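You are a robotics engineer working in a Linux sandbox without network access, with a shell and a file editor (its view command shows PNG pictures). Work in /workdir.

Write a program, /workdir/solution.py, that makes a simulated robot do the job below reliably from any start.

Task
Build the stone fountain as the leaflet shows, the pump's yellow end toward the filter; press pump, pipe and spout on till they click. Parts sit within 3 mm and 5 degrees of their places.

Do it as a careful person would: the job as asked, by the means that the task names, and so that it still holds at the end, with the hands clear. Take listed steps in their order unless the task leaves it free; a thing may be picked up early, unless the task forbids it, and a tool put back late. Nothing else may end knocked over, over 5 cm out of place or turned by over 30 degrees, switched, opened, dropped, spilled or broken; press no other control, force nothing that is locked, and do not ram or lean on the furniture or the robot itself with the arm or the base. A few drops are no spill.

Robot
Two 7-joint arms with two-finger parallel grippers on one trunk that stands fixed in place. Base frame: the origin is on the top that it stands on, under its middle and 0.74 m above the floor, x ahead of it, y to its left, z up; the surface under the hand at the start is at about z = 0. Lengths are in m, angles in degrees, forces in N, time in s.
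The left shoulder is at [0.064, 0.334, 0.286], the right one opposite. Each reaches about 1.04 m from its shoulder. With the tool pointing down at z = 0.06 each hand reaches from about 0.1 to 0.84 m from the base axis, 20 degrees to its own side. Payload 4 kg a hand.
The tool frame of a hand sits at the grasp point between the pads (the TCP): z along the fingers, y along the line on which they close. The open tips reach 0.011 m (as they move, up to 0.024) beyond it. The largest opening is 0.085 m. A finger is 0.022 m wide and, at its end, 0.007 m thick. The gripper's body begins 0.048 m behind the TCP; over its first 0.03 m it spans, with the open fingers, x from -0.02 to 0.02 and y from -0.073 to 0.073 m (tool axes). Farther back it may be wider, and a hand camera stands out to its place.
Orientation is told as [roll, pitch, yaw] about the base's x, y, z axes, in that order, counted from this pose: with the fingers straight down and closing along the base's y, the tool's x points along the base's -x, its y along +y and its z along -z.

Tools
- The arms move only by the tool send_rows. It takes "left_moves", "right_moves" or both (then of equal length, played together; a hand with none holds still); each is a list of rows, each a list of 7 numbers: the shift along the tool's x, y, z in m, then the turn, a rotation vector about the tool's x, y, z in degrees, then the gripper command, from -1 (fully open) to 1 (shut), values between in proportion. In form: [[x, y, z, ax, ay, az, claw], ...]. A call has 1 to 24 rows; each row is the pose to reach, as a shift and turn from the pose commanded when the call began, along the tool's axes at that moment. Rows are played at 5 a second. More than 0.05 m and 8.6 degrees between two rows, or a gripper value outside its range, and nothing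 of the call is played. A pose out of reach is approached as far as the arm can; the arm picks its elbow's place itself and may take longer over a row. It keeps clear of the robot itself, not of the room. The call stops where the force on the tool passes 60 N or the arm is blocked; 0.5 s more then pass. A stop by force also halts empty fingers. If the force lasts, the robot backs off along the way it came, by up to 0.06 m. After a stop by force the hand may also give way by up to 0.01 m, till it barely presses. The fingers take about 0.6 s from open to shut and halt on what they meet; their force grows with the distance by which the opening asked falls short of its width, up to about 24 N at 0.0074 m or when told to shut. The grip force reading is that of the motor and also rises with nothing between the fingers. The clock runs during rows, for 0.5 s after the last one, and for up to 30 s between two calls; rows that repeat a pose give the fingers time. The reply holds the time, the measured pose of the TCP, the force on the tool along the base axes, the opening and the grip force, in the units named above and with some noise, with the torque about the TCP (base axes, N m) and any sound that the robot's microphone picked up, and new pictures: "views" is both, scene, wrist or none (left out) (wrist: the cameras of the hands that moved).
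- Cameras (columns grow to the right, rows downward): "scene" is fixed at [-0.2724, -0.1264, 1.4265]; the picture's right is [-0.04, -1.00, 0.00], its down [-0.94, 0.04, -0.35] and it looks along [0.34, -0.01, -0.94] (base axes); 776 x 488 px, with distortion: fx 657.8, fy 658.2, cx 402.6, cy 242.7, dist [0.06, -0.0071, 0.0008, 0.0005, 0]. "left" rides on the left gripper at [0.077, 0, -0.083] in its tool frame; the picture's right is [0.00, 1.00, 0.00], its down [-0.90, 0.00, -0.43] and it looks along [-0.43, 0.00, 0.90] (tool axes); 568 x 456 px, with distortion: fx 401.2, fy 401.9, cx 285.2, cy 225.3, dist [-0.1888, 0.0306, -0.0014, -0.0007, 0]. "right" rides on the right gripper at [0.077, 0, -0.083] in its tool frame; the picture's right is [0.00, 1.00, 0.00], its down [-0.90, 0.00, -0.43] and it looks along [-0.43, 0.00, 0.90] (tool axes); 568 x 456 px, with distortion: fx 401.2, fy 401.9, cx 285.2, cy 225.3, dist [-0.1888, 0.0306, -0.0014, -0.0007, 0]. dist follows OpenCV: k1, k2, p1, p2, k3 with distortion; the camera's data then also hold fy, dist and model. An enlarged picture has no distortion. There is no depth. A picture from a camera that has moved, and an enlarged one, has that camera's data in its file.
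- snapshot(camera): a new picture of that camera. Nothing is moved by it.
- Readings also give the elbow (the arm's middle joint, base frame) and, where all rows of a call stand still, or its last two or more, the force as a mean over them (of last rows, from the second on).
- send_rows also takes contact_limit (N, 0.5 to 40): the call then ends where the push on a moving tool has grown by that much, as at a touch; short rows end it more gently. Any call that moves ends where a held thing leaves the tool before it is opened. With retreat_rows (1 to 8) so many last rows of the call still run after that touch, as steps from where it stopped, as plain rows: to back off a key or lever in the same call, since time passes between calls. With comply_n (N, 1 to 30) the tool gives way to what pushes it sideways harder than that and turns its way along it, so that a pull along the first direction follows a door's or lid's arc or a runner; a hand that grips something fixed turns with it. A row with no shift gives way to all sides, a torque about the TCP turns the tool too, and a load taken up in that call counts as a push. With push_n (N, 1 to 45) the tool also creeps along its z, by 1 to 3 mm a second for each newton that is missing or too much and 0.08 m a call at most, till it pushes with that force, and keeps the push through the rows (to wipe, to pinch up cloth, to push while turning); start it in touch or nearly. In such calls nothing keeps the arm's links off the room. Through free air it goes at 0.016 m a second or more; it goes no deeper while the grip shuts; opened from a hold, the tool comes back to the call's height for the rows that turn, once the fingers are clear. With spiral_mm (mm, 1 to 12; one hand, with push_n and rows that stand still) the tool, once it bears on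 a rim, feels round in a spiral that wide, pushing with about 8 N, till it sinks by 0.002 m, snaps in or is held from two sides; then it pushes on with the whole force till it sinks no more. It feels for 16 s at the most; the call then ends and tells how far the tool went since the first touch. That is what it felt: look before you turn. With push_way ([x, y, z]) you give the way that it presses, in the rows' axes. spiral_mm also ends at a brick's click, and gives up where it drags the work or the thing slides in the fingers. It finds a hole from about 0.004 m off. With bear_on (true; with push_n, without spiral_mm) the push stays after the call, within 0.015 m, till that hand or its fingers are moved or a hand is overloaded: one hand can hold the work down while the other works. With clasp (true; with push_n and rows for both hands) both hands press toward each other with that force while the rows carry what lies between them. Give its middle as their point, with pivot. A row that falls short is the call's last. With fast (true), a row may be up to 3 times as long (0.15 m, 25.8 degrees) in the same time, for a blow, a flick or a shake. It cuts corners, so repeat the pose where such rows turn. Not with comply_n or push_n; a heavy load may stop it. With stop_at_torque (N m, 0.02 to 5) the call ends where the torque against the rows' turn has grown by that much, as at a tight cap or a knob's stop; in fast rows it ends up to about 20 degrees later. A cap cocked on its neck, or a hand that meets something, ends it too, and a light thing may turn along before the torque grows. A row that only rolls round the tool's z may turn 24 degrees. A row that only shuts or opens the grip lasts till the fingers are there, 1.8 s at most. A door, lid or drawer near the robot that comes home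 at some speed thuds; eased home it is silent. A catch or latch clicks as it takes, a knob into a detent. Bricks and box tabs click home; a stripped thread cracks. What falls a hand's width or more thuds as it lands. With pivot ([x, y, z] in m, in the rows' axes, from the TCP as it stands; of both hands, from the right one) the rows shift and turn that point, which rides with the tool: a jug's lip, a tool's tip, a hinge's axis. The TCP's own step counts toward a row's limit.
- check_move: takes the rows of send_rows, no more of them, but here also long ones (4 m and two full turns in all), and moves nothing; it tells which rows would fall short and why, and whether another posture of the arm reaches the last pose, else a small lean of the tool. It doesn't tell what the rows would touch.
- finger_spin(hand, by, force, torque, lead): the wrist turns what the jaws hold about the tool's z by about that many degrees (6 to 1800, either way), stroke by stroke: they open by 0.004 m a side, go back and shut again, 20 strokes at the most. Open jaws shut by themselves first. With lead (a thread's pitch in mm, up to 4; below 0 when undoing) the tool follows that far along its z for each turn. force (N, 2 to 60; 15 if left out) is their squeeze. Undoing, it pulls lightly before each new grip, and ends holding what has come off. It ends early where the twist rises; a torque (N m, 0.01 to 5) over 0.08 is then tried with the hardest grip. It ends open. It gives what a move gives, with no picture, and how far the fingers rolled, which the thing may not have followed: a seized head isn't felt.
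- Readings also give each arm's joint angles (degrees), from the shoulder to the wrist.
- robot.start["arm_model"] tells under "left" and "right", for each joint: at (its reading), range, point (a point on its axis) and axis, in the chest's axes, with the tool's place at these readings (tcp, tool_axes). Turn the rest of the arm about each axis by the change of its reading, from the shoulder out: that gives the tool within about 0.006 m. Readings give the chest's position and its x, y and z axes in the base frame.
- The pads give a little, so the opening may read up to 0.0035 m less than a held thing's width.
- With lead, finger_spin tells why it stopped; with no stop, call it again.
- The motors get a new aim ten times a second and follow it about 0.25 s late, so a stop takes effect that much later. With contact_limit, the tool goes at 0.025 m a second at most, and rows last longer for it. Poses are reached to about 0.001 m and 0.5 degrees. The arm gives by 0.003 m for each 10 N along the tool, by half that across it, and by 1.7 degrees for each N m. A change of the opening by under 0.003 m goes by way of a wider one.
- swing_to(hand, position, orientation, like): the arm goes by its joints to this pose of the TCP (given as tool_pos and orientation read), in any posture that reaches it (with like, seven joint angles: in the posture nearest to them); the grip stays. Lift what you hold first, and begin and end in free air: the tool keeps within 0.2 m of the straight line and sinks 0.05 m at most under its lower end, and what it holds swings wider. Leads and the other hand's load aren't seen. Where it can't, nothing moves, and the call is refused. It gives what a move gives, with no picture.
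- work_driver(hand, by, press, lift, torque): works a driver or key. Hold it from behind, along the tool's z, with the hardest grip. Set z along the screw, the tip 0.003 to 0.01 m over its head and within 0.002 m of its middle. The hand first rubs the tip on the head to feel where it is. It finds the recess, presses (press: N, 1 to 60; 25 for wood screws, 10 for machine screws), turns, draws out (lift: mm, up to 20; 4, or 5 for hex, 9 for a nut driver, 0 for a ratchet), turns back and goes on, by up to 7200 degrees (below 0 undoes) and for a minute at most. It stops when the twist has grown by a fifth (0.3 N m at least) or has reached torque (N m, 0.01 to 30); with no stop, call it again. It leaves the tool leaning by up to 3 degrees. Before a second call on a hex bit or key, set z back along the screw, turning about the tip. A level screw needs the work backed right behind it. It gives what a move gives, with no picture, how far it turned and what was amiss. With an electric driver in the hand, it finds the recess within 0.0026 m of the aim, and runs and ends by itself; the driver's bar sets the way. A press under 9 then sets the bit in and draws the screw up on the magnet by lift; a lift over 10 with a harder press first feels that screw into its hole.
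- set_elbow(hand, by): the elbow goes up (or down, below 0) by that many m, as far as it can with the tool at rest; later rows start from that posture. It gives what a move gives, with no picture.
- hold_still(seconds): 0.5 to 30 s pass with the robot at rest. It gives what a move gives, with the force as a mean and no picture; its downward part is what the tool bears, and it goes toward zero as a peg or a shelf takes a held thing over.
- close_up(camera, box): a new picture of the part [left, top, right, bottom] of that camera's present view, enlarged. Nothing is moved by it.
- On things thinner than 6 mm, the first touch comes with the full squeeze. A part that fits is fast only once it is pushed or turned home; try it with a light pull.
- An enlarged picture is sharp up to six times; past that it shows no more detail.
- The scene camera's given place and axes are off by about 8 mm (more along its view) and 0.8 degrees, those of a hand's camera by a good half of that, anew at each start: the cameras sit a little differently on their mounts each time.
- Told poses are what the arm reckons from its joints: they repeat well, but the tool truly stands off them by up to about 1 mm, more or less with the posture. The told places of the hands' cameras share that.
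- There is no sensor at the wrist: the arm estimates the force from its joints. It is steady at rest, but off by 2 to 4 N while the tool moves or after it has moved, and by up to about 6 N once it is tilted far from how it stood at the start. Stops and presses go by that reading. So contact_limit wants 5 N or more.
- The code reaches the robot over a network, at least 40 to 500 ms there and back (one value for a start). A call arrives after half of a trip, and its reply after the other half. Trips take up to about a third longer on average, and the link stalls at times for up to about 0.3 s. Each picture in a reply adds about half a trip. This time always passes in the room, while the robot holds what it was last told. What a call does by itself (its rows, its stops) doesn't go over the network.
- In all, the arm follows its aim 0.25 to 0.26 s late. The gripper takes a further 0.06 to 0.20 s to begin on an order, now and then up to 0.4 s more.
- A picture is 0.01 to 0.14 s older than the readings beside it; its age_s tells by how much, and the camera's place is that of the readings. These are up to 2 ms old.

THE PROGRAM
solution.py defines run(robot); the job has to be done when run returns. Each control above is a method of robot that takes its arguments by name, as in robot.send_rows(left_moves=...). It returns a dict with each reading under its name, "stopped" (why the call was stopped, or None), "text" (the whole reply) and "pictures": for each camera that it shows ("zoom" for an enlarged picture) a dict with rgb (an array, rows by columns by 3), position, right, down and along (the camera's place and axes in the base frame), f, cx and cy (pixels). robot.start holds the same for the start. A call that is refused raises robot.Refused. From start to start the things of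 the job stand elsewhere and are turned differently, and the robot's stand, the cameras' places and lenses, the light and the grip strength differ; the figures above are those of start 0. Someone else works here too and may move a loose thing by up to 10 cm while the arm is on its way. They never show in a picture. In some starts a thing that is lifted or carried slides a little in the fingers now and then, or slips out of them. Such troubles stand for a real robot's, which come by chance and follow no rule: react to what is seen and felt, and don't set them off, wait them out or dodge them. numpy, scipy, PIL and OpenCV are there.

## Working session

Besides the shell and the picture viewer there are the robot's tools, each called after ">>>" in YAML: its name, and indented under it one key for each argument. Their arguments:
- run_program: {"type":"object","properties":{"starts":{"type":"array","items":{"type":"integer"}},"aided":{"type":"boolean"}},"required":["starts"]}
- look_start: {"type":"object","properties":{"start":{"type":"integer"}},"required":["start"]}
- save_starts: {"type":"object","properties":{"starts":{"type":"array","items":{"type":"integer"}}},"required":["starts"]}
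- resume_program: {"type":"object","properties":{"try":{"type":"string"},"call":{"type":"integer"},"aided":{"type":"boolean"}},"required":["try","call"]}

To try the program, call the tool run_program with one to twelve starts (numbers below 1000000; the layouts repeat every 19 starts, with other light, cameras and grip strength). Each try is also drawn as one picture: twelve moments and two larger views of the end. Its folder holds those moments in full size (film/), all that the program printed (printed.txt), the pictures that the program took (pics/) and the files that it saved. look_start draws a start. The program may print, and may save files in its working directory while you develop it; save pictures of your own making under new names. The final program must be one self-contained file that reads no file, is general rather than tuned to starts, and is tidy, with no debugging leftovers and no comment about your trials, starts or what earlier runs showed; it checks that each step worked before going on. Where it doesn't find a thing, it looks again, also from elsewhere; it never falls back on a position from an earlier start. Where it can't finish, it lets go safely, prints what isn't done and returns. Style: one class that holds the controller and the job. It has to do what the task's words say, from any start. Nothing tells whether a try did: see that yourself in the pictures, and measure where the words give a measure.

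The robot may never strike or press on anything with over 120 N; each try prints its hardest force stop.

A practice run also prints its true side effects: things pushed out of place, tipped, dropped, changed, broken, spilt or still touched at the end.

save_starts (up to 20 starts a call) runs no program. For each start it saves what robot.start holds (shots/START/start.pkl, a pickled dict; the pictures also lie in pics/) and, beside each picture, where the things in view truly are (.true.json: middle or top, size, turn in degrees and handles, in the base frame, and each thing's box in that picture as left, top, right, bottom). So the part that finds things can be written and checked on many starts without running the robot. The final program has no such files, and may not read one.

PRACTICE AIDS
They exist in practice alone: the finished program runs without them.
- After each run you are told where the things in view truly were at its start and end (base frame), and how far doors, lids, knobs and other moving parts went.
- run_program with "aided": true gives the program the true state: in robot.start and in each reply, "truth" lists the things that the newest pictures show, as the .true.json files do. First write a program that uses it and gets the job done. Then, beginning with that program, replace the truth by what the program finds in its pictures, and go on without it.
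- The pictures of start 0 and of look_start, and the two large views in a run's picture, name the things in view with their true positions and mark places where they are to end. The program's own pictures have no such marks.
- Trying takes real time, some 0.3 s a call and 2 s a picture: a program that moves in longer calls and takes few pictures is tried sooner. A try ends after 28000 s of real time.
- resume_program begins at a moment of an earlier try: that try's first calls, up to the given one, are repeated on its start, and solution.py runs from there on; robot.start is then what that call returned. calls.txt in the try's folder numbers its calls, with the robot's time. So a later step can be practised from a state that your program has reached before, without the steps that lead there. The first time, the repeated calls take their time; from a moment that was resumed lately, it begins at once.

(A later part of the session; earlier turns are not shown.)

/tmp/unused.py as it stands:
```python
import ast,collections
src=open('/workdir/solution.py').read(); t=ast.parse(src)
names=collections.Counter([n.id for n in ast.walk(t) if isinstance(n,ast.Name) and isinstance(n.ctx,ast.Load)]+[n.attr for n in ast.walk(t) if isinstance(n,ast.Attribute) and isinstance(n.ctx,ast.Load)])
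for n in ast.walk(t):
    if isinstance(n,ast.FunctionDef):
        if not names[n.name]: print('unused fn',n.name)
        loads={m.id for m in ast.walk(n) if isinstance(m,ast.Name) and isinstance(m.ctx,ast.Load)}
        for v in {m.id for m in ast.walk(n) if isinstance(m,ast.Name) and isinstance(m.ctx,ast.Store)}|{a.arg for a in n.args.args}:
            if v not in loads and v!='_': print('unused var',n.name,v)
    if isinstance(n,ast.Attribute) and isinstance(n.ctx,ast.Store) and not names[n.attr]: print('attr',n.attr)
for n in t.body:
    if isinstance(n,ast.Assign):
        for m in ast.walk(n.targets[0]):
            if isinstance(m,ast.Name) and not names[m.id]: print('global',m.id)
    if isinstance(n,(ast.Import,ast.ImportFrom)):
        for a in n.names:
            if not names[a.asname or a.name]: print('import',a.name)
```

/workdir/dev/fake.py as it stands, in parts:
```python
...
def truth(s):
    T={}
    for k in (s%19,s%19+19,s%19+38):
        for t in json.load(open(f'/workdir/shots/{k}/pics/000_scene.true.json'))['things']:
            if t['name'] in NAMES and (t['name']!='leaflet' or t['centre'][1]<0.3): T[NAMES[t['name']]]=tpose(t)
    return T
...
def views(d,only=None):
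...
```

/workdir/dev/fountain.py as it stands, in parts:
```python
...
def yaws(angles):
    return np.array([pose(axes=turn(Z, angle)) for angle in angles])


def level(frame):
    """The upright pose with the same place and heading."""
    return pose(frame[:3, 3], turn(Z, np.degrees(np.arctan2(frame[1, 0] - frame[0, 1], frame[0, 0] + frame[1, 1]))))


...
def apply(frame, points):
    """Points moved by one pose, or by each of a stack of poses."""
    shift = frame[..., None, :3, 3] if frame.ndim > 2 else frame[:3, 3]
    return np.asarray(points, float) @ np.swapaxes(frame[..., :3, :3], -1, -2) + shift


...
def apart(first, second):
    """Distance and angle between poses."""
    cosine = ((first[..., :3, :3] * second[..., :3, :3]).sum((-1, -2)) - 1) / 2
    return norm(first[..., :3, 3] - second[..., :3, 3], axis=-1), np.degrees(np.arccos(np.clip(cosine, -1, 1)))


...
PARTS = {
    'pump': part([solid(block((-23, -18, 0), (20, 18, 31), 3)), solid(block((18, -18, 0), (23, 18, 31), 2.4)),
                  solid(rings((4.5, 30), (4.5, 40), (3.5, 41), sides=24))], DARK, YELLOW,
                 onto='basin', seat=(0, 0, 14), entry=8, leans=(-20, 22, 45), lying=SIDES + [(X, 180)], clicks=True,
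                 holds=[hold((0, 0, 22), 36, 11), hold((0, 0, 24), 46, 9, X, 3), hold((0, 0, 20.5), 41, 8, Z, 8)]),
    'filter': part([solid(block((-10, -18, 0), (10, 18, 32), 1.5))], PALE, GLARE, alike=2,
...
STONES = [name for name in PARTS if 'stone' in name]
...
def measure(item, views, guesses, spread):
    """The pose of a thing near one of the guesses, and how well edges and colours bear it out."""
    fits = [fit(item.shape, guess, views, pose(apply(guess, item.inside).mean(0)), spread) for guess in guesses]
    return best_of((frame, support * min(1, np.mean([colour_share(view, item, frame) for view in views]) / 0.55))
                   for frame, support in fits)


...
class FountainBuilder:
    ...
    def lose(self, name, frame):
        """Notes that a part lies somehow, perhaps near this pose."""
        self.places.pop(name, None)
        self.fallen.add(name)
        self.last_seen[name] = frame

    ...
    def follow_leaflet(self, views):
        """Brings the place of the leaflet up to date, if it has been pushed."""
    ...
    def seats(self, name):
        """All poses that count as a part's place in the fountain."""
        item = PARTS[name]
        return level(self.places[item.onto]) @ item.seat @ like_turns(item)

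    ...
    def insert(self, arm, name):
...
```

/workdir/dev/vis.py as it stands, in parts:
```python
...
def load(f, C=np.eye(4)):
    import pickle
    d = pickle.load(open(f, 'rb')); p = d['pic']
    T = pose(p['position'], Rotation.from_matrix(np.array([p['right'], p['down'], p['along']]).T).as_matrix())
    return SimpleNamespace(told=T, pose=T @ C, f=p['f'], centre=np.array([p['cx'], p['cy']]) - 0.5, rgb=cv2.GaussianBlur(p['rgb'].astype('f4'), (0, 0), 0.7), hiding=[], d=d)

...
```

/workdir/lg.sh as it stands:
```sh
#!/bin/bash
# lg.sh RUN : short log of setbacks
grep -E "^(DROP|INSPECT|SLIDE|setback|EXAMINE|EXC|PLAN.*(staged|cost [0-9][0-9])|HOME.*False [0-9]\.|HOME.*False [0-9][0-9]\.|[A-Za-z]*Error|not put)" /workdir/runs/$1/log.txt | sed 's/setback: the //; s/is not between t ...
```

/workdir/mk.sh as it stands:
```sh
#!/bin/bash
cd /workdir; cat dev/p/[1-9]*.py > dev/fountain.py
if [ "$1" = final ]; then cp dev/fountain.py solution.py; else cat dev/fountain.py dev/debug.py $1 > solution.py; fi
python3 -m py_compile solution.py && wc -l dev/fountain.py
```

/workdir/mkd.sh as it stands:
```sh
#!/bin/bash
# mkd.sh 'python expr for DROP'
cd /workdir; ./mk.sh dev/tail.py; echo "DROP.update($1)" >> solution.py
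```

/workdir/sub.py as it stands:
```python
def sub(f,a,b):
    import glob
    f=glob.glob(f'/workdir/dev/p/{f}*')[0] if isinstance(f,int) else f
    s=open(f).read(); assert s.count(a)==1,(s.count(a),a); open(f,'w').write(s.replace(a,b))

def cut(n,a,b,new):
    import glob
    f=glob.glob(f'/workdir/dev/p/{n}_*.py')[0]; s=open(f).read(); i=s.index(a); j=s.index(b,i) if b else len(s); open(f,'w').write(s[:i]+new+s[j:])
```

```bash
cd /workdir && cat dev/fake.py && grep -l "EXAMINE.*black" runs/*/log.txt | head -30 && grep -h "EXAMINE.*black" runs/0[2-4]*/log.txt | head -40
```

```text
"""Kinematic stand-in for the robot (no pictures) to test planning offline."""
import sys,pickle,json; sys.path.insert(0,'/workdir/dev')
from fountain import *
NAMES = {'fountain basin': 'basin', 'filter block': 'filter', 'basin cover': 'cover', 'large black stone': 'black stone', 'red stone': 'red stone', 'green stone': 'green stone',
         'small white stone': 'white stone', 'cordless pump': 'pump', 'copper pipe': 'pipe', 'copper spout': 'spout', 'leaflet': 'leaflet', 'peg stand': 'stand'}
np.set_printoptions(precision=2, suppress=True, linewidth=200)
def short(F): return f"{F[:3, 3] * 1000} {Rotation.from_matrix(F[:3, :3]).as_euler('xyz', degrees=True)}"
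def tpose(t): return pose([*t['centre'][:2],t['foot_top_z'][0]],turn(Z,t['yaw']))
def truth(s):
    T={}
    for k in (s%19,s%19+19,s%19+38):
        for t in json.load(open(f'/workdir/shots/{k}/pics/000_scene.true.json'))['things']:
            if t['name'] in NAMES and (t['name']!='leaflet' or t['centre'][1]<0.3): T[NAMES[t['name']]]=tpose(t)
    return T
def draw(view, items, gamma=0.7):
    im = (255 * (view.rgb / 255).clip(0,1) ** gamma).astype('u1').copy()
    for shape,frame in items:
        p, n = outline(shape, frame, view)
        for u in project(view, p): cv2.circle(im, tuple(np.round(u * 16).astype(int).tolist()), 14, (255, 0, 255), -1, cv2.LINE_AA, 4)
    return im
def sheet(ims, f='/workdir/pics/a.png', cols=4, w=372, labels=None):
    ims = [cv2.resize(i, None, fx=w/i.shape[1], fy=w/i.shape[1], interpolation=cv2.INTER_AREA) for i in ims]
    for i,l in zip(ims,labels or []): cv2.putText(i,str(l),(3,14),0,0.45,(255,255,0),1)
    h = max(i.shape[0] for i in ims); w = max(i.shape[1] for i in ims); M = np.zeros((h * -(-len(ims) // cols), w * cols, 3), 'u1')
    for k, i in enumerate(ims): M[k // cols * h:k // cols * h + i.shape[0], k % cols * w:k % cols * w + i.shape[1]] = i
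    cv2.imwrite(f, M[..., ::-1])
class Fake:
    class Refused(Exception): pass
    def __init__(s,n):
        s.start=pickle.load(open(f'/workdir/shots/{n}/start.pkl','rb')); s.st={k:v for k,v in s.start.items() if k!='pictures'}
        s.arms={h:upright_arm(s.start['arm_model'][h],s.start['chest position']) for h in('left','right')}; s.swings=0; s.room=99
    def set(s,h,q):
        T=tool_poses(s.arms[h],q)[0]; s.st=dict(s.st); s.st[h+'_joint angles']=list(q); s.st[h+'_tool_pos']=T[:3,3]; s.st[h+'_orientation']=Rotation.from_matrix(T[:3,:3]@TOOL_DOWN).as_euler('xyz',degrees=True); s.room=min(s.room,joint_room(s.arms[h],np.array(q))); return s.st
    def swing_to(s,hand,position,orientation,like):
        s.swings+=1; s.st['time']+=1+np.abs(np.subtract(like,s.st[hand+'_joint angles'])).max()/20; return s.set(hand,like)
    def send_rows(s,left_moves=None,right_moves=None,**kw):
        h='left' if left_moves else 'right'; q=np.array([s.st[h+'_joint angles']]); T=tool_poses(s.arms[h],q)[0]
        for r in left_moves or right_moves: q=follow(s.arms[h],q,T@nudge(np.r_[r[:3],np.radians(r[3:6])]))[0]; s.st['time']+=.2
        s.st[h+'_opening']=(1-r[6])/2*OPEN or 0.05
        return s.set(h,q[0])
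def calls(d,decode=True):
    f=open(d+'/calls.pkl','rb'); out=[]
    while True:
        try: n,kw,r=pickle.load(f)
        except EOFError: return out
        if isinstance(r,dict) and decode:
            for p in r['pictures'].values(): p['rgb']=cv2.imdecode(p['rgb'],1)
        out.append((n,kw,r))
def views(d,only=None):
    only=range(only) if isinstance(only,int) else only
    C=calls(d,False); V,F=pickle.load(open(d+'/views.pkl','rb')); out={}
    for n,v in V.items():
        if only is not None and n not in only and v['why'] not in only: continue
        v=SimpleNamespace(**v); v.n=n; v.rgb=cv2.GaussianBlur(cv2.imdecode(C[n][2]['pictures']['zoom']['rgb'],1).astype('f4'),(0,0),.7); l=np.log(v.rgb+8)
        v.tint=np.dstack([l[...,0]-l[...,1],l[...,2]-l[...,1],l[...,1]])-v.table; v.hiding=[(THINGS[s].shape if isinstance(s,str) else s,P) for s,P in v.hiding]; out[n]=v
    return out,F
runs/025_start7/log.txt
runs/029_start19/log.txt
runs/029_start20/log.txt
runs/029_start23/log.txt
runs/029_start24/log.txt
runs/036_start41/log.txt
runs/037_start44/log.txt
runs/037_start45/log.txt
runs/039_start65/log.txt
runs/039_start76/log.txt
runs/040_start83/log.txt
runs/040_start84/log.txt
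runs/041_start95/log.txt
EXAMINE 258 black stone [ 0.37 -0.29  0.01] True err [-0.49  0.03 -1.26] yaw 0.2 tilt 3.5/0 foot 0.0
EXAMINE 271 black stone [ 0.31 -0.34  0.01] 0.83 err [ 0.72 -0.66 -0.43] yaw 0.7 tilt 3.5/0 foot 0.0
EXAMINE 734 black stone [ 0.45 -0.24  0.01] 0.84 err [-0.6  -1.37  0.05] yaw 0.1 tilt 2.6/0 foot 0.0
EXAMINE 483 black stone [ 0.37 -0.09 -0.  ] 0.00 err [-116.33 -114.6    30.96] yaw 168.9 tilt 176.8/52 foot -0.006
EXAMINE 490 black stone [ 0.42 -0.02  0.2 ] 0.00 err [ 0.54 -0.31 -0.78] yaw 0.1 tilt 47.2/52 foot -0.006
EXAMINE 505 black stone [-0.07  0.4   0.01] 0.21 err [-581.68  497.35   92.7 ] yaw 108.2 tilt 136.0/52 foot -0.006
EXAMINE 523 black stone [-0.07 -0.38  0.01] 0.00 err [-631.63 -482.88  -20.96] yaw 171.7 tilt 162.9/52 foot -0.006
EXAMINE 534 black stone [0.26 0.1  0.  ] 0.00 err [-199.05  -21.01   24.63] yaw 111.3 tilt 132.5/52 foot -0.006
EXAMINE 541 black stone [ 0.34 -0.22 -0.  ] 0.44 err [-172.21 -160.42   33.24] yaw 109.5 tilt 142.2/52 foot -0.006
EXAMINE 548 black stone [ 0.47 -0.18 -0.  ] 0.16 err [-113.55  -74.68  133.28] yaw -143.7 tilt 139.2/52 foot -0.006
EXAMINE 555 black stone [ 0.5  -0.04 -0.  ] 0.00 err [ 1.77 -1.6  -3.31] yaw 179.9 tilt 147.0/52 foot -0.006
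EXAMINE 562 black stone [ 0.39  0.05 -0.  ] 0.41 err [-215.39  -25.31   39.87] yaw -51.1 tilt 150.1/52 foot -0.006
EXAMINE 569 black stone [ 0.26  0.   -0.  ] 0.36 err [-251.95  -81.45   42.2 ] yaw 5.6 tilt 166.9/52 foot -0.006
EXAMINE 578 black stone [ 0.24 -0.13 -0.  ] 0.46 err [-252.02  -76.52   31.09] yaw 178.8 tilt 143.9/52 foot -0.006
EXAMINE 596 black stone [ 0.37 -0.09 -0.  ] 0.00 err [-127.96  -43.85   31.14] yaw 50.8 tilt 140.0/52 foot -0.006
EXAMINE 611 black stone [-0.07  0.4   0.01] 0.00 err [-572.17  506.18   36.21] yaw -85.8 tilt 128.4/52 foot -0.006
EXAMINE 631 black stone [-0.07 -0.38  0.01] 0.00 err [-637.78 -511.9     6.67] yaw -170.8 tilt 132.8/52 foot -0.006
EXAMINE 642 black stone [0.26 0.1  0.  ] 0.00 err [-195.41  -19.86   21.62] yaw -72.3 tilt 132.2/52 foot -0.006
EXAMINE 649 black stone [ 0.34 -0.22 -0.  ] 0.37 err [-170.43 -157.61   43.37] yaw -68.8 tilt 156.2/52 foot -0.006
EXAMINE 656 black stone [ 0.47 -0.18 -0.  ] 0.00 err [-128.43  -78.    145.61] yaw -108.8 tilt 167.6/52 foot -0.006
EXAMINE 663 black stone [ 0.5  -0.04 -0.  ] 0.00 err [ 2.08 -1.95 -3.65] yaw -179.9 tilt 171.8/52 foot -0.006
EXAMINE 670 black stone [ 0.39  0.05 -0.  ] 0.00 err [-216.78  -27.41   28.6 ] yaw 126.1 tilt 132.6/52 foot -0.006
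EXAMINE 677 black stone [ 0.26  0.   -0.  ] 0.57 err [-255.16  -86.99   32.76] yaw 9.2 tilt 135.3/52 foot -0.006
EXAMINE 686 black stone [ 0.24 -0.13 -0.  ] 0.39 err [-249.31 -115.87   32.09] yaw 31.6 tilt 145.1/52 foot -0.006
EXAMINE 701 black stone [ 0.37 -0.09 -0.  ] 0.26 err [-55.46 -23.7   89.28] yaw 145.6 tilt 128.5/52 foot -0.006
EXAMINE 708 black stone [ 0.32 -0.06  0.09] 0.51 err [-236.47  -42.56   33.66] yaw -30.9 tilt 137.0/52 foot -0.006
EXAMINE 725 black stone [-0.07 -0.38  0.01] 0.00 err [-636.82 -486.67  -10.52] yaw -177.6 tilt 148.1/52 foot -0.006
EXAMINE 742 black stone [-0.07  0.4   0.01] 0.00 err [-554.64  507.5    59.66] yaw -82.8 tilt 166.5/52 foot -0.006
EXAMINE 750 black stone [0.27 0.09 0.  ] 0.49 err [-203.61  -20.89   39.73] yaw -64.5 tilt 159.0/52 foot -0.006
EXAMINE 757 black stone [ 0.34 -0.22 -0.  ] 0.47 err [-128.56 -133.33   31.19] yaw 150.2 tilt 156.1/52 foot -0.006
EXAMINE 764 black stone [ 0.47 -0.18 -0.  ] 0.00 err [-178.47 -169.26  154.04] yaw 101.2 tilt 127.2/52 foot -0.006
EXAMINE 771 black stone [ 0.5  -0.04 -0.  ] 0.00 err [ 2.08 -0.4  -1.57] yaw -179.7 tilt 150.5/52 foot -0.006
EXAMINE 778 black stone [ 0.39  0.05 -0.  ] 0.34 err [-132.09  -41.45   34.57] yaw -127.4 tilt 157.4/52 foot -0.006
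EXAMINE 785 black stone [ 0.26  0.   -0.  ] 0.36 err [-251.88  -87.85   31.2 ] yaw 3.4 tilt 151.7/52 foot -0.006
EXAMINE 792 black stone [ 0.24 -0.13 -0.  ] 0.47 err [-236.03  -41.83   31.75] yaw 149.7 tilt 145.6/52 foot -0.006
EXAMINE 807 black stone [ 0.37 -0.09 -0.  ] 0.00 err [-50.96 -10.01 103.77] yaw -12.2 tilt 127.5/52 foot -0.006
EXAMINE 814 black stone [ 0.32 -0.06  0.09] 0.35 err [-253.19  -87.87   32.86] yaw 9.2 tilt 178.5/52 foot -0.006
EXAMINE 831 black stone [-0.07  0.4   0.01] 0.24 err [-571.49  501.25   75.74] yaw -73.0 tilt 149.1/52 foot -0.006
EXAMINE 849 black stone [-0.07 -0.37  0.01] 0.00 err [-632.56 -471.86    2.  ] yaw 10.7 tilt 91.6/52 foot -0.006
EXAMINE 861 black stone [0.26 0.1  0.  ] 0.00 err [-176.96  -20.89   12.14] yaw 85.9 tilt 125.1/52 foot -0.006
```

```bash
cd /workdir && cat > dev/t_thread.py <<'EOF'
import sys,glob,re,time; sys.path.insert(0,'/workdir/dev')
from fake import *
for d in sorted(glob.glob('/workdir/runs/0[2-4]*')):
    try: L=[re.match(r'EXAMINE (\d+) (.*? stone) \[(.*?)\] (\S+)',l) for l in open(d+'/log.txt')]
    except Exception: continue
    L=[m for m in L if m]
    if not L: continue
    try: VV,_=pickle.load(open(d+'/views.pkl','rb'))
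    except Exception: continue
    todo=[]
    for m in L:
        n,name,spot=int(m[1]),m[2],np.array(m[3].split(),float)
        if n not in VV or n-4 not in VV: continue
        H={s:P for s,P in VV[n]['hiding'] if isinstance(s,str)}
        if 'pipe' in H and norm((H['pipe'][:3,3]-spot)[:2])<0.06: todo.append((n,name,H['pipe'],m[4]))
    todo=todo[:3]
    if not todo: continue
    V,F=views(d,[k for n,*_ in todo for k in (n-4,n-2,n)])
    for n,name,pipe,old in todo:
        vs=[V[k] for k in (n-4,n-2,n) if k in V]; item=PARTS[name]; seat=level(pipe)@item.seat
        f,s=measure(item,vs,seat@yaws(range(0,360,20)),(2,2,1,.1,.1,8)); T=vs[-1].truth.get(name) or vs[0].truth.get(name)
        print(d[-11:],n,name,'old',old,'threaded %.2f'%s,'off %.1f'%(1000*apart(f,seat)[0]),T and ('true off %.0f'%(1000*norm(np.array(T['centre'])-apply(seat,item.middle))),T['tilt']))
EOF
timeout 550 python3 dev/t_thread.py
```

```text
029_start19 350 red stone old 0.89 threaded 0.01 off 0.7 ('true off 81', 9)
029_start19 370 red stone old 0.87 threaded 0.00 off 1.4 ('true off 96', 18)
029_start19 386 red stone old 0.87 threaded 0.01 off 2.4 ('true off 96', 17)
029_start23 483 black stone old 0.00 threaded 0.14 off 2.0 ('true off 211', 52)
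029_start23 596 black stone old 0.00 threaded 0.13 off 1.1 ('true off 211', 52)
029_start23 701 black stone old 0.26 threaded 0.13 off 1.7 ('true off 211', 52)
029_start24 595 red stone old 0.83 threaded 0.06 off 2.0 ('true off 73', 0)
029_start24 611 red stone old 0.85 threaded 0.07 off 1.9 ('true off 67', 0)
029_start24 626 red stone old 0.85 threaded 0.05 off 0.5 ('true off 78', 0)
035_start27 410 red stone old 0.00 threaded 0.80 off 1.2 ('true off 0', 0)
035_start27 530 red stone old 0.82 threaded 0.82 off 1.3 ('true off 0', 0)
035_start39 333 red stone old 0.00 threaded 0.00 off 3.9 ('true off 325', 0)
036_start40 601 white stone old 0.89 threaded 0.01 off 2.4 ('true off 102', 180)
036_start43 225 red stone old 0.89 threaded 0.01 off 2.5 ('true off 83', 0)
036_start43 241 red stone old 0.85 threaded 0.01 off 1.5 ('true off 83', 0)
036_start43 260 red stone old 0.86 threaded 0.01 off 1.6 ('true off 82', 0)
039_start65 203 black stone old 0.72 threaded 0.17 off 1.4 ('true off 61', 5)
039_start65 260 red stone old 0.00 threaded 0.01 off 2.5 ('true off 309', 180)
039_start76 344 black stone old 0.57 threaded 0.13 off 1.3 ('true off 132', 91)
039_start77 329 white stone old 0.88 threaded 0.00 off 1.9 ('true off 106', 0)
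039_start79 362 white stone old 0.00 threaded 0.03 off 1.0 ('true off 1010', 0)
039_start79 441 white stone old 0.00 threaded 0.01 off 3.4 ('true off 1010', 0)
039_start79 527 white stone old 0.00 threaded 0.03 off 1.4 ('true off 1010', 0)
040_start83 382 red stone old 0.06 threaded 0.01 off 1.9 ('true off 263', 180)
040_start83 548 black stone old 0.00 threaded 0.64 off 0.9 ('true off 1', 0)
040_start84 224 black stone old 0.00 threaded 0.12 off 0.5 ('true off 449', 0)
040_start84 261 black stone old 0.85 threaded 0.17 off 2.3 ('true off 63', 180)
041_start95 390 black stone old 0.00 threaded 0.60 off 1.0 ('true off 1', 0)
041_start95 465 black stone old 0.00 threaded 0.64 off 1.7 ('true off 1', 0)
041_start95 533 black stone old 0.37 threaded 0.59 off 1.1 ('true off 1', 0)
```

```bash
cd /workdir && python3 - <<'EOF'
import sys; sys.path.insert(0,'/workdir')
from sub import sub, cut
sub(7, '''    def examine(self, name, spot):
''', '''    def threaded(self, name, views):
        """The pose and score of a stone that has come down the pipe, however it has turned."""
        return measure(PARTS[name], views, self.seats(name)[0] @ yaws(range(0, 360, 20)), (2, 2, 1, 0.1, 0.1, 8))

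    def examine(self, name, spot):
''')
sub(7, '''        self.follow_leaflet(views)
        places = self.random''', '''        if name in STONES and 'cover' in self.built:
            frame, score = self.threaded(name, views)
            if score > 0.4:
                return frame, 1.0
        self.follow_leaflet(views)
        places = self.random''')
sub(8, '''        if name in STONES:
            self.places[name], _ = measure(PARTS[name], views, seat @ yaws(range(0, 360, 20)), (2, 2, 1, 0.1, 0.1, 8))
        else:
            self.lose(name, seat)
''', '''        self.lose(name, seat)
        if name in STONES:
            self.places[name], _ = self.threaded(name, views)
''')
EOF
./mkd.sh '{"askew black stone":1,"angle":40,"calls":1000}'
```

```text
1823 dev/fountain.py
```

>>> run_program:
  starts: [95,115]
  aided: true

```text
start 95: the program ran to its end; ended at 1182 s after 608 calls; force stops 0; side effects: none; picture: runs/042_start95/film.png
truly, at the start (base frame, m): fountain basin middle [0.26, -0.185, 0.032], turned -91.0 degrees; filter block middle [0.104, -0.087, 0.016], turned 53.0 degrees; basin cover middle [0.294, 0.24, 0.01], turned -62.0 degrees; large black stone middle [0.246, -0.602, 0.012], turned 10.0 degrees; red stone middle [0.226, -0.359, 0.011], turned 25.0 degrees; green stone middle [0.02, -0.46, 0.01], turned -84.0 degrees; small white stone middle [0.344, -0.408, 0.009], turned -116.0 degrees; cordless pump middle [0.127, -0.014, 0.021], turned -163.0 degrees; copper pipe middle [0.268, -0.008, 0.071], turned 109.0 degrees; copper spout middle [0.356, -0.016, 0.012], turned 2.0 degrees; leaflet middle [0.498, -0.189, 0.133], turned -91.0 degrees; peg stand middle [0.268, -0.008, 0.015], turned 109.0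 degrees
truly, at the end (base frame, m): fountain basin middle [0.26, -0.185, 0.032], turned -91.0 degrees; basin cover middle [0.26, -0.185, 0.062], turned -31.0 degrees; large black stone middle [0.26, -0.185, 0.083], turned -91.0 degrees; red stone middle [0.26, -0.185, 0.105], turned -66.0 degrees; green stone middle [0.259, -0.187, 0.125], turned -110.0 degrees; small white stone middle [0.26, -0.186, 0.144], turned -81.0 degrees; copper pipe middle [0.26, -0.185, 0.105], turned 83.0 degrees; copper spout middle [0.26, -0.185, 0.167], turned -28.0 degrees
built; 9; cpu 168; pump has gone from its place; black stone is not where it was put; left arm has no clear way; left arm has no clear way; red stone fell; the fountain is built

start 115: the program ran to its end; ended at 987 s after 484 calls; force stops 0; side effects: none; picture: runs/042_start115/film.png
truly, at the start (base frame, m): fountain basin middle [0.386, -0.081, 0.032], turned -93.0 degrees; filter block middle [0.256, 0.203, 0.016], turned -91.0 degrees; basin cover middle [0.53, 0.273, 0.01], turned 81.0 degrees; large black stone middle [0.476, -0.465, 0.012], turned -77.0 degrees; red stone middle [0.085, -0.207, 0.011], turned -111.0 degrees; green stone middle [0.253, -0.308, 0.01], turned 113.0 degrees; cordless pump middle [0.141, 0.235, 0.021], turned 8.0 degrees; copper pipe middle [0.363, 0.121, 0.071], turned 62.0 degrees; copper spout middle [0.356, -0.363, 0.012], turned -139.0 degrees; leaflet middle [0.626, -0.128, 0.133], turned -88.0 degrees; peg stand middle [0.363, 0.121, 0.015], turned 62.0 degrees
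truly, at the end (base frame, m): fountain basin middle [0.386, -0.081, 0.032], turned -93.0 degrees; basin cover middle [0.387, -0.081, 0.062], turned 86.0 degrees; large black stone middle [0.387, -0.081, 0.083], turned -94.0 degrees; red stone middle [0.387, -0.081, 0.105], turned -69.0 degrees; green stone middle [0.386, -0.082, 0.125], turned -114.0 degrees; small white stone middle [0.385, -0.081, 0.144], turned -84.0 degrees; copper pipe middle [0.386, -0.081, 0.105], turned 45.0 degrees; copper spout middle [0.386, -0.081, 0.167], turned -135.0 degrees
built; 9; cpu 117; fingers are not round the green stone; black stone is not where it was put; the fountain is built
```

```bash
cd /workdir && cp -r dev/p /tmp/p_042 && ./mk.sh final && python3 /tmp/unused.py; awk 'length>140' solution.py | wc -l; grep -nE "open\(|pickle|truth|print\(" solution.py; python3 -m pyflakes solution.py 2>&1 | head; sed -n 1,40p solution.py; ./lg.sh 042_start95 20
```

```text
1823 dev/fountain.py
unused fn __init__
unused var balls self
unused var calibrate self
0
1795:                print(f'setback: {setback}')
1810:                print(f'setback: {setback}')
1819:        print(f'not put in: {", ".join(self.missing())}' if self.missing() else 'the fountain is built')
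python3.13: No module named pyflakes
"""Builds the stone fountain: pump, filter, pipe, cover, four stones and spout, in the leaflet's order.

Things are found by their colour and measured by laying their shapes on the edges in the pictures.
Each part and its seat are measured with the camera of the hand that fits it.
Poses are 4 x 4 matrices in metres, shapes are written in millimetres, angles in degrees.
"""
from functools import partial
from itertools import product
from types import SimpleNamespace

import cv2
import numpy as np
from numpy.linalg import inv, norm
from scipy import ndimage
from scipy.spatial import ConvexHull
from scipy.spatial.transform import Rotation

X, Y, Z = np.eye(3)
TOOL_DOWN = np.diag([-1.0, 1.0, -1.0])


# Poses

def turn(axis, degrees):
    """Rotation matrices about one axis, for one angle or an array of angles."""
    k = np.cross(np.eye(3), axis)
    a = np.radians(np.asarray(degrees, float))[..., None, None]
    return np.eye(3) + np.sin(a) * k + (1 - np.cos(a)) * (k @ k)


def pose(place=(0, 0, 0), axes=np.eye(3)):
    result = np.eye(4)
    result[:3, :3], result[:3, 3] = axes, place
    return result


def up(height):
    return pose(height * Z)


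pump has gone from its place
EXAMINE 26 pump [0.14 0.07 0.01] 0.79 err [-0.76  0.4  -0.85] yaw -0.5 tilt 0.6/0 foot 0.0
INSPECT 124 [('fil', 0.89, 0.0), ('fil', 0.89, 0.0)]
PLAN red stone left cost 12.6 lean 15 staged w52 [ 70.  67.  -0.  32. -15.  79.  88.] 1.6s
PLAN green stone right cost 13.0 lean 36 staged w47 [-125.   39.  -41.  130.   26.   61.  155.] 2.5s
INSPECT 341 [('bla', 0.17, 0.2), ('bla', 0.17, 8.9), ('lea', 0.8, 0.4), ('lea', 0.8, 0.3), ('sta', 0.93, 0.1), ('spo', 0.89, 2.1),
black stone is not where it was put
HOME black stone False 1.3mm 40.5deg err [ 1.22  0.17 -1.75] yaw 0.8 tilt 0.0/0 foot 0.071
SLIDE/REMOVAL white stone left cost 3.8 lean 22 sink 0.007
HOME black stone False 1.3mm 40.5deg err [ 1.22  0.17 -1.75] yaw 0.8 tilt 0.0/0 foot 0.071
SLIDE/REMOVAL green stone left cost 3.9 lean 22 sink 0.008
HOME black stone False 1.3mm 40.5deg err [ 1.22  0.17 -1.75] yaw 0.8 tilt 0.0/0 foot 0.071
SLIDE/REMOVAL red stone right cost 4.5 lean 29 sink 0.008
left arm has no clear way
HOME black stone False 1.3mm 40.5deg err [ 1.22  0.17 -1.75] yaw 0.8 tilt 0.0/0 foot 0.071
SLIDE/REMOVAL red stone right cost 5.1 lean 43 sink 0.008
left arm has no clear way
EXAMINE 400 black stone [ 0.26 -0.18  0.  ] 1.00 err [ 1.    0.27 -1.5 ] yaw 0.8 tilt 0.0/0 foot 0.071
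HOME black stone False 1.0mm 40.4deg err [ 1.    0.27 -1.5 ] yaw 0.8 tilt 0.0/0 foot 0.071
SLIDE/REMOVAL red stone right cost 4.4 lean 29 sink 0.008
```

>>> run_program:
  starts: [9,10,11,12,13]

```text
start 9: the program ran to its end; ended at 608 s after 302 calls; force stops 0; side effects: none; picture: runs/043_start9/film.png
truly, at the start (base frame, m): fountain basin middle [0.28, -0.232, 0.032], turned -173.0 degrees; filter block middle [0.454, -0.101, 0.016], turned -36.0 degrees; basin cover middle [0.382, 0.201, 0.01], turned -131.0 degrees; large black stone middle [0.455, -0.535, 0.012], turned -116.0 degrees; red stone middle [0.181, -0.404, 0.011], turned 176.0 degrees; small white stone middle [0.338, -0.49, 0.009], turned -151.0 degrees; cordless pump middle [0.182, -0.05, 0.021], turned 74.0 degrees; copper pipe middle [0.357, -0.048, 0.071], turned 87.0 degrees; copper spout middle [0.455, -0.322, 0.012], turned 43.0 degrees; leaflet middle [0.621, -0.24, 0.133], turned -90.0 degrees; peg stand middle [0.357, -0.048, 0.015], turned 87.0 degrees
truly, at the end (base frame, m): fountain basin middle [0.28, -0.232, 0.032], turned -173.0 degrees; filter block middle [0.238, -0.237, 0.03], turned 7.0 degrees; basin cover middle [0.28, -0.232, 0.062], turned -53.0 degrees; large black stone middle [0.279, -0.232, 0.083], turned -174.0 degrees; red stone middle [0.28, -0.233, 0.105], turned -148.0 degrees; green stone middle [0.279, -0.231, 0.125], turned 167.0 degrees; small white stone middle [0.279, -0.232, 0.144], turned -163.0 degrees; copper pipe middle [0.28, -0.232, 0.105], turned 77.0 degrees; copper spout middle [0.28, -0.232, 0.167], turned 45.0 degrees
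the fountain is built

start 10: the program ran to its end; ended at 704 s after 395 calls; force stops 0; side effects: none; picture: runs/043_start10/film.png
truly, at the start (base frame, m): fountain basin middle [0.359, -0.076, 0.032], turned -86.0 degrees; filter block middle [0.089, -0.028, 0.016], turned 153.0 degrees; basin cover middle [0.453, 0.307, 0.01], turned -109.0 degrees; large black stone middle [0.336, -0.295, 0.012], turned -11.0 degrees; green stone middle [0.356, -0.537, 0.01], turned 47.0 degrees; small white stone middle [0.44, -0.326, 0.009], turned -135.0 degrees; cordless pump middle [0.23, 0.206, 0.021], turned -103.0 degrees; copper pipe middle [0.35, 0.112, 0.071], turned 86.0 degrees; copper spout middle [0.527, -0.381, 0.012], turned -125.0 degrees; leaflet middle [0.621, -0.104, 0.133], turned -93.0 degrees; peg stand middle [0.35, 0.112, 0.015], turned 86.0 degrees
truly, at the end (base frame, m): fountain basin middle [0.359, -0.077, 0.032], turned -86.0 degrees; basin cover middle [0.359, -0.077, 0.062], turned 154.0 degrees; large black stone middle [0.359, -0.077, 0.083], turned -86.0 degrees; red stone middle [0.36, -0.077, 0.105], turned -60.0 degrees; green stone middle [0.359, -0.078, 0.125], turned -105.0 degrees; small white stone middle [0.358, -0.077, 0.144], turned -75.0 degrees; copper pipe middle [0.359, -0.077, 0.105], turned 55.0 degrees; copper spout middle [0.359, -0.077, 0.167], turned 164.0 degrees
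setback: the filter has gone from its place
setback: the filter has gone from its place
setback: the spout is not between the fingers
the fountain is built

start 11: the program ran to its end; ended at 692 s after 342 calls; force stops 0; side effects: none; picture: runs/043_start11/film.png
truly, at the start (base frame, m): fountain basin middle [0.362, -0.136, 0.032], turned -88.0 degrees; filter block middle [0.17, 0.226, 0.016], turned 47.0 degrees; basin cover middle [0.406, 0.312, 0.01], turned 20.0 degrees; large black stone middle [0.378, -0.511, 0.012], turned -20.0 degrees; red stone middle [0.307, -0.31, 0.011], turned 152.0 degrees; green stone middle [0.162, -0.32, 0.01], turned 139.0 degrees; small white stone middle [0.442, -0.352, 0.009], turned 103.0 degrees; cordless pump middle [0.193, -0.043, 0.021], turned 44.0 degrees; copper pipe middle [0.356, 0.067, 0.071], turned 61.0 degrees; copper spout middle [0.174, -0.114, 0.012], turned 99.0 degrees; leaflet middle [0.6, -0.072, 0.133], turned -86.0 degrees; peg stand middle [0.356, 0.067, 0.015], turned 61.0 degrees
truly, at the end (base frame, m): fountain basin middle [0.362, -0.136, 0.032], turned -88.0 degrees; basin cover middle [0.362, -0.136, 0.062], turned 32.0 degrees; large black stone middle [0.362, -0.135, 0.083], turned -88.0 degrees; red stone middle [0.363, -0.135, 0.105], turned -63.0 degrees; green stone middle [0.361, -0.138, 0.125], turned -108.0 degrees; small white stone middle [0.361, -0.136, 0.144], turned -77.0 degrees; copper pipe middle [0.362, -0.136, 0.105], turned 21.0 degrees; copper spout middle [0.362, -0.136, 0.167], turned 125.0 degrees
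setback: the cover has gone from its place
the fountain is built

start 12: the program ran to its end; ended at 580 s after 319 calls; force stops 0; side effects: none; picture: runs/043_start12/film.png
truly, at the start (base frame, m): fountain basin middle [0.372, 0.004, 0.032], turned -94.0 degrees; filter block middle [0.226, 0.214, 0.016], turned -57.0 degrees; basin cover middle [0.495, 0.348, 0.01], turned -97.0 degrees; large black stone middle [0.42, -0.424, 0.012], turned 76.0 degrees; red stone middle [0.269, -0.374, 0.011], turned 86.0 degrees; green stone middle [0.171, -0.313, 0.01], turned 139.0 degrees; small white stone middle [0.306, -0.173, 0.009], turned 171.0 degrees; cordless pump middle [0.173, 0.274, 0.021], turned -172.0 degrees; copper pipe middle [0.391, 0.184, 0.071], turned 92.0 degrees; copper spout middle [0.37, -0.287, 0.012], turned -16.0 degrees; leaflet middle [0.618, -0.158, 0.133], turned -90.0 degrees; peg stand middle [0.391, 0.184, 0.015], turned 92.0 degrees
truly, at the end (base frame, m): fountain basin middle [0.372, 0.004, 0.032], turned -94.0 degrees; basin cover middle [0.373, 0.004, 0.062], turned -94.0 degrees; large black stone middle [0.373, 0.005, 0.083], turned -94.0 degrees; red stone middle [0.373, 0.004, 0.105], turned -69.0 degrees; green stone middle [0.371, 0.003, 0.125], turned -114.0 degrees; small white stone middle [0.373, 0.003, 0.144], turned -84.0 degrees; copper pipe middle [0.372, 0.004, 0.105], turned 92.0 degrees; copper spout middle [0.372, 0.004, 0.167], turned -16.0 degrees
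setback: the pump is not where the hand went
setback: the left arm has no clear way
the fountain is built

start 13: the program ran to its end; ended at 598 s after 300 calls; force stops 0; side effects: none; picture: runs/043_start13/film.png
truly, at the start (base frame, m): fountain basin middle [0.208, -0.104, 0.032], turned -70.0 degrees; filter block middle [0.081, 0.207, 0.016], turned -89.0 degrees; basin cover middle [0.418, 0.309, 0.01], turned 62.0 degrees; large black stone middle [0.39, -0.436, 0.012], turned -57.0 degrees; red stone middle [0.207, -0.33, 0.011], turned -13.0 degrees; green stone middle [0.266, -0.421, 0.01], turned -31.0 degrees; small white stone middle [0.319, -0.317, 0.009], turned -146.0 degrees; cordless pump middle [0.108, 0.13, 0.021], turned -41.0 degrees; copper pipe middle [0.289, 0.091, 0.071], turned 83.0 degrees; copper spout middle [0.171, -0.425, 0.012], turned 156.0 degrees; leaflet middle [0.501, -0.13, 0.133], turned -92.0 degrees; peg stand middle [0.289, 0.091, 0.015], turned 83.0 degrees
truly, at the end (base frame, m): fountain basin middle [0.208, -0.104, 0.032], turned -70.0 degrees; basin cover middle [0.208, -0.105, 0.062], turned -10.0 degrees; large black stone middle [0.209, -0.105, 0.083], turned -71.0 degrees; red stone middle [0.208, -0.103, 0.105], turned -45.0 degrees; green stone middle [0.208, -0.106, 0.125], turned -90.0 degrees; small white stone middle [0.208, -0.105, 0.144], turned -61.0 degrees; copper pipe middle [0.208, -0.104, 0.105], turned 64.0 degrees; copper spout middle [0.208, -0.104, 0.167], turned 114.0 degrees
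setback: the pump is not where the hand went
the fountain is built
```

View /workdir/runs/043_start10/film.png

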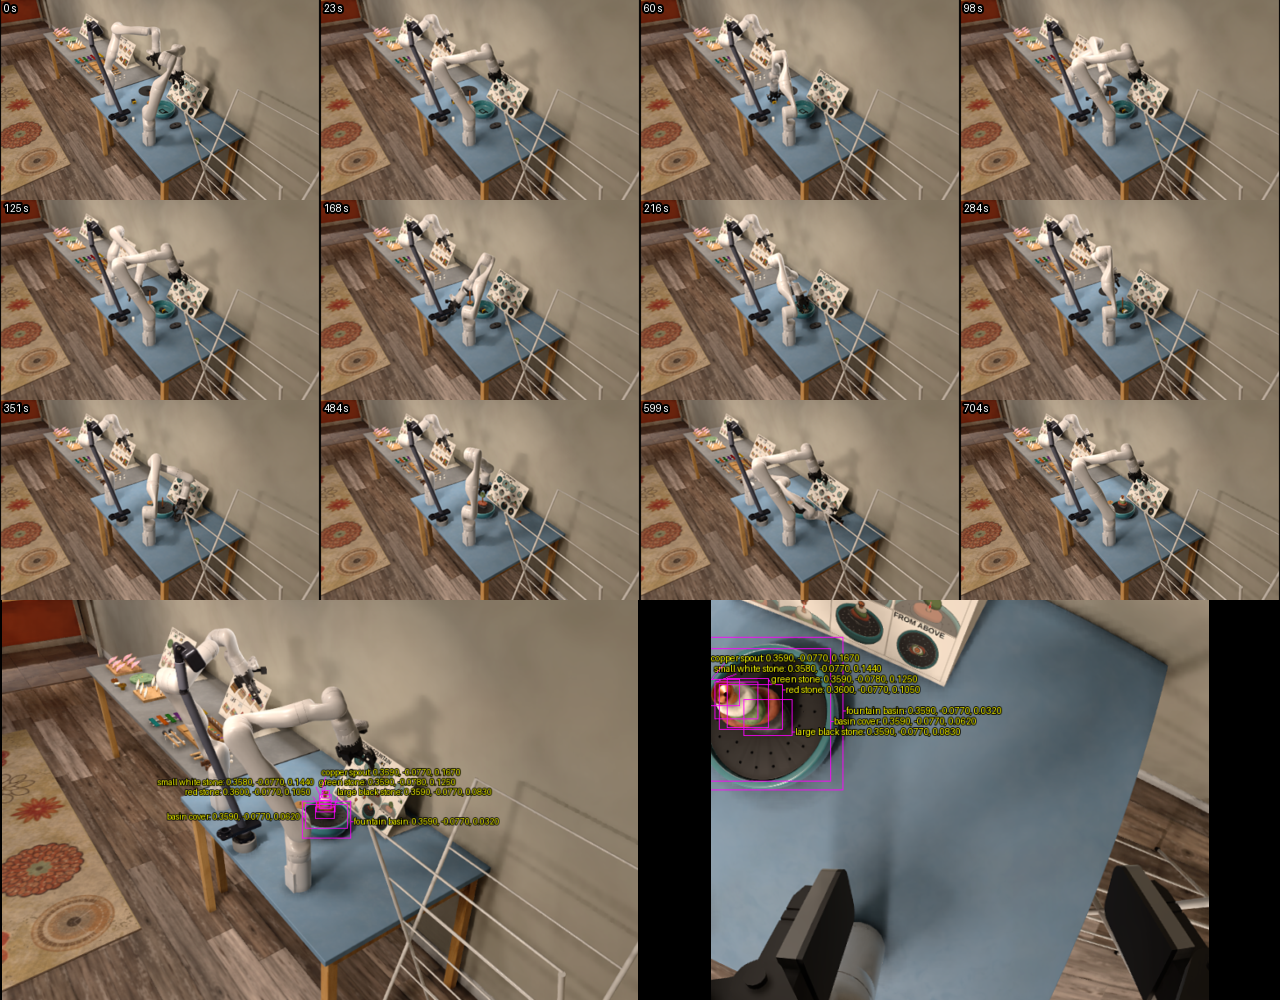

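>>> run_program:
  starts: [14,15,16,17,18]

```text
start 14: the program ran to its end; ended at 480 s after 287 calls; force stops 0; side effects: none; picture: runs/044_start14/film.png
truly, at the start (base frame, m): fountain basin middle [0.271, 0.062, 0.032], turned -99.0 degrees; filter block middle [0.196, 0.26, 0.016], turned -74.0 degrees; basin cover middle [0.46, 0.44, 0.01], turned 88.0 degrees; large black stone middle [0.435, -0.332, 0.012], turned -66.0 degrees; red stone middle [0.175, -0.121, 0.011], turned -19.0 degrees; green stone middle [0.281, -0.243, 0.01], turned 166.0 degrees; small white stone middle [0.088, -0.222, 0.009], turned 48.0 degrees; cordless pump middle [0.254, 0.384, 0.021], turned 36.0 degrees; copper pipe middle [0.403, 0.248, 0.071], turned 89.0 degrees; copper spout middle [0.357, -0.126, 0.012], turned 96.0 degrees; leaflet middle [0.566, -0.009, 0.133], turned -93.0 degrees; peg stand middle [0.403, 0.248, 0.015], turned 89.0 degrees
truly, at the end (base frame, m): fountain basin middle [0.271, 0.062, 0.032], turned -99.0 degrees; basin cover middle [0.272, 0.061, 0.062], turned 21.0 degrees; large black stone middle [0.271, 0.062, 0.083], turned -99.0 degrees; red stone middle [0.272, 0.063, 0.105], turned -73.0 degrees; green stone middle [0.27, 0.061, 0.125], turned -119.0 degrees; small white stone middle [0.271, 0.061, 0.144], turned -89.0 degrees; cordless pump middle [0.271, 0.062, 0.035], turned -99.0 degrees; copper pipe middle [0.271, 0.062, 0.105], turned 72.0 degrees; copper spout middle [0.271, 0.062, 0.167], turned 125.0 degrees
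the fountain is built

start 15: the program ran to its end; ended at 514 s after 302 calls; force stops 0; side effects: none; picture: runs/044_start15/film.png
truly, at the start (base frame, m): fountain basin middle [0.362, 0.016, 0.032], turned -86.0 degrees; filter block middle [0.209, 0.125, 0.016], turned 165.0 degrees; basin cover middle [0.463, 0.398, 0.01], turned 98.0 degrees; large black stone middle [0.392, -0.207, 0.012], turned 128.0 degrees; red stone middle [0.067, -0.142, 0.011], turned 117.0 degrees; green stone middle [0.468, -0.321, 0.01], turned -163.0 degrees; small white stone middle [0.196, -0.28, 0.009], turned 27.0 degrees; cordless pump middle [0.191, 0.243, 0.021], turned -29.0 degrees; copper pipe middle [0.365, 0.214, 0.071], turned 119.0 degrees; copper spout middle [0.271, -0.248, 0.012], turned 61.0 degrees; leaflet middle [0.62, -0.036, 0.133], turned -93.0 degrees; peg stand middle [0.365, 0.214, 0.015], turned 119.0 degrees
truly, at the end (base frame, m): fountain basin middle [0.362, 0.016, 0.032], turned -86.0 degrees; basin cover middle [0.362, 0.017, 0.062], turned 92.0 degrees; large black stone middle [0.362, 0.016, 0.083], turned -86.0 degrees; red stone middle [0.362, 0.016, 0.105], turned -61.0 degrees; green stone middle [0.361, 0.016, 0.125], turned -105.0 degrees; small white stone middle [0.362, 0.016, 0.144], turned -76.0 degrees; copper pipe middle [0.362, 0.016, 0.105], turned 121.0 degrees; copper spout middle [0.362, 0.016, 0.167], turned 57.0 degrees
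the fountain is built

start 16: the program ran to its end; ended at 554 s after 315 calls; force stops 0; side effects: none; picture: runs/044_start16/film.png
truly, at the start (base frame, m): fountain basin middle [0.371, -0.073, 0.032], turned -86.0 degrees; filter block middle [0.164, -0.027, 0.016], turned 135.0 degrees; basin cover middle [0.417, 0.332, 0.01], turned 63.0 degrees; large black stone middle [0.21, -0.458, 0.012], turned 130.0 degrees; red stone middle [0.164, -0.193, 0.011], turned -162.0 degrees; green stone middle [0.415, -0.357, 0.01], turned 160.0 degrees; small white stone middle [0.392, -0.252, 0.009], turned -69.0 degrees; cordless pump middle [0.218, 0.084, 0.021], turned -89.0 degrees; copper pipe middle [0.421, 0.105, 0.071], turned 123.0 degrees; copper spout middle [0.475, -0.282, 0.012], turned 132.0 degrees; leaflet middle [0.625, -0.112, 0.133], turned -88.0 degrees; peg stand middle [0.421, 0.105, 0.015], turned 123.0 degrees
truly, at the end (base frame, m): fountain basin middle [0.371, -0.073, 0.032], turned -86.0 degrees; basin cover middle [0.372, -0.073, 0.062], turned 93.0 degrees; large black stone middle [0.372, -0.073, 0.083], turned -87.0 degrees; red stone middle [0.372, -0.072, 0.105], turned -62.0 degrees; green stone middle [0.371, -0.075, 0.125], turned -106.0 degrees; small white stone middle [0.372, -0.073, 0.144], turned -76.0 degrees; copper pipe middle [0.371, -0.073, 0.105], turned 121.0 degrees; copper spout middle [0.371, -0.073, 0.167], turned 148.0 degrees
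setback: the green stone is not between the fingers
the fountain is built

start 17: the program ran to its end; ended at 639 s after 337 calls; force stops 0; side effects: none; picture: runs/044_start17/film.png
truly, at the start (base frame, m): fountain basin middle [0.253, -0.153, 0.032], turned -98.0 degrees; filter block middle [0.375, 0.025, 0.016], turned 31.0 degrees; basin cover middle [0.429, 0.217, 0.01], turned -90.0 degrees; large black stone middle [0.492, -0.476, 0.012], turned -9.0 degrees; red stone middle [0.203, -0.33, 0.011], turned -7.0 degrees; green stone middle [0.058, -0.439, 0.01], turned -70.0 degrees; small white stone middle [0.302, -0.362, 0.009], turned -38.0 degrees; copper pipe middle [0.261, 0.029, 0.071], turned 102.0 degrees; copper spout middle [0.314, -0.484, 0.012], turned 12.0 degrees; leaflet middle [0.56, -0.193, 0.133], turned -87.0 degrees; peg stand middle [0.261, 0.029, 0.015], turned 102.0 degrees
truly, at the end (base frame, m): fountain basin middle [0.253, -0.153, 0.032], turned -98.0 degrees; filter block middle [0.248, -0.194, 0.03], turned 82.0 degrees; basin cover middle [0.253, -0.152, 0.062], turned -98.0 degrees; large black stone middle [0.254, -0.153, 0.083], turned -98.0 degrees; red stone middle [0.254, -0.151, 0.105], turned -73.0 degrees; green stone middle [0.253, -0.154, 0.125], turned -118.0 degrees; small white stone middle [0.254, -0.153, 0.144], turned -88.0 degrees; copper pipe middle [0.253, -0.153, 0.105], turned 96.0 degrees; copper spout middle [0.253, -0.153, 0.167], turned -8.0 degrees
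setback: the right arm has no clear way
the fountain is built

start 18: the program ran to its end; ended at 664 s after 341 calls; force stops 0; side effects: none; picture: runs/044_start18/film.png
truly, at the start (base frame, m): fountain basin middle [0.336, 0.019, 0.032], turned -92.0 degrees; filter block middle [0.489, 0.139, 0.016], turned -159.0 degrees; basin cover middle [0.523, 0.39, 0.01], turned -4.0 degrees; large black stone middle [0.554, -0.353, 0.012], turned 72.0 degrees; red stone middle [0.45, -0.311, 0.011], turned 58.0 degrees; green stone middle [0.163, -0.334, 0.01], turned 165.0 degrees; small white stone middle [0.285, -0.147, 0.009], turned -7.0 degrees; cordless pump middle [0.244, 0.236, 0.021], turned 156.0 degrees; copper pipe middle [0.413, 0.229, 0.071], turned 76.0 degrees; copper spout middle [0.484, -0.189, 0.012], turned -10.0 degrees; leaflet middle [0.625, -0.054, 0.133], turned -90.0 degrees; peg stand middle [0.413, 0.229, 0.015], turned 76.0 degrees
truly, at the end (base frame, m): fountain basin middle [0.336, 0.019, 0.032], turned -92.0 degrees; filter block middle [0.335, -0.022, 0.03], turned -91.0 degrees; basin cover middle [0.335, 0.019, 0.062], turned -32.0 degrees; large black stone middle [0.336, 0.018, 0.083], turned -91.0 degrees; red stone middle [0.337, 0.019, 0.105], turned -65.0 degrees; green stone middle [0.335, 0.018, 0.125], turned -111.0 degrees; small white stone middle [0.335, 0.018, 0.144], turned -81.0 degrees; cordless pump middle [0.336, 0.019, 0.035], turned -91.0 degrees; copper pipe middle [0.336, 0.019, 0.105], turned 29.0 degrees; copper spout middle [0.336, 0.019, 0.167], turned 33.0 degrees
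setback: the right arm has no clear way
setback: the green stone is not between the fingers
the fountain is built
```

```bash
cd /workdir && ls runs/043_start10 && ls runs/043_start10/pics | wc -l && ls runs/043_start10/pics | head -8 && sed -n 1,6p runs/043_start10/calls.txt | cut -c1-250 && grep -ci -E "snap|click" runs/04[34]_*/calls.txt; cat runs/043_start10/pics/$(ls runs/043_start10/pics | grep json | sed -n 20p) | head -40
```

```text
calls.txt
film
film.png
pics
printed.txt
solution.py
248
000_left.json
000_left.png
000_right.json
000_right.png
000_scene.json
000_scene.png
005_zoom.json
005_zoom.png
1 5.6 s swing_to
2 11.1 s swing_to
3 11.2 s close_up
4 14.8 s swing_to
5 14.9 s close_up
6 17.3 s swing_to
runs/043_start10/calls.txt:0
runs/043_start11/calls.txt:0
runs/043_start12/calls.txt:0
runs/043_start13/calls.txt:0
runs/043_start9/calls.txt:0
runs/044_start14/calls.txt:0
runs/044_start15/calls.txt:0
runs/044_start16/calls.txt:0
runs/044_start17/calls.txt:0
runs/044_start18/calls.txt:0
{"position": [0.056, -0.0108, 0.2562], "right": [0.4647, 0.8855, -0.0009], "down": [0.8838, -0.4637, 0.0626], "along": [0.055, -0.0299, -0.998], "f": 323.6, "cx": 284.4, "cy": 221.5, "age_s": 0.032}
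```

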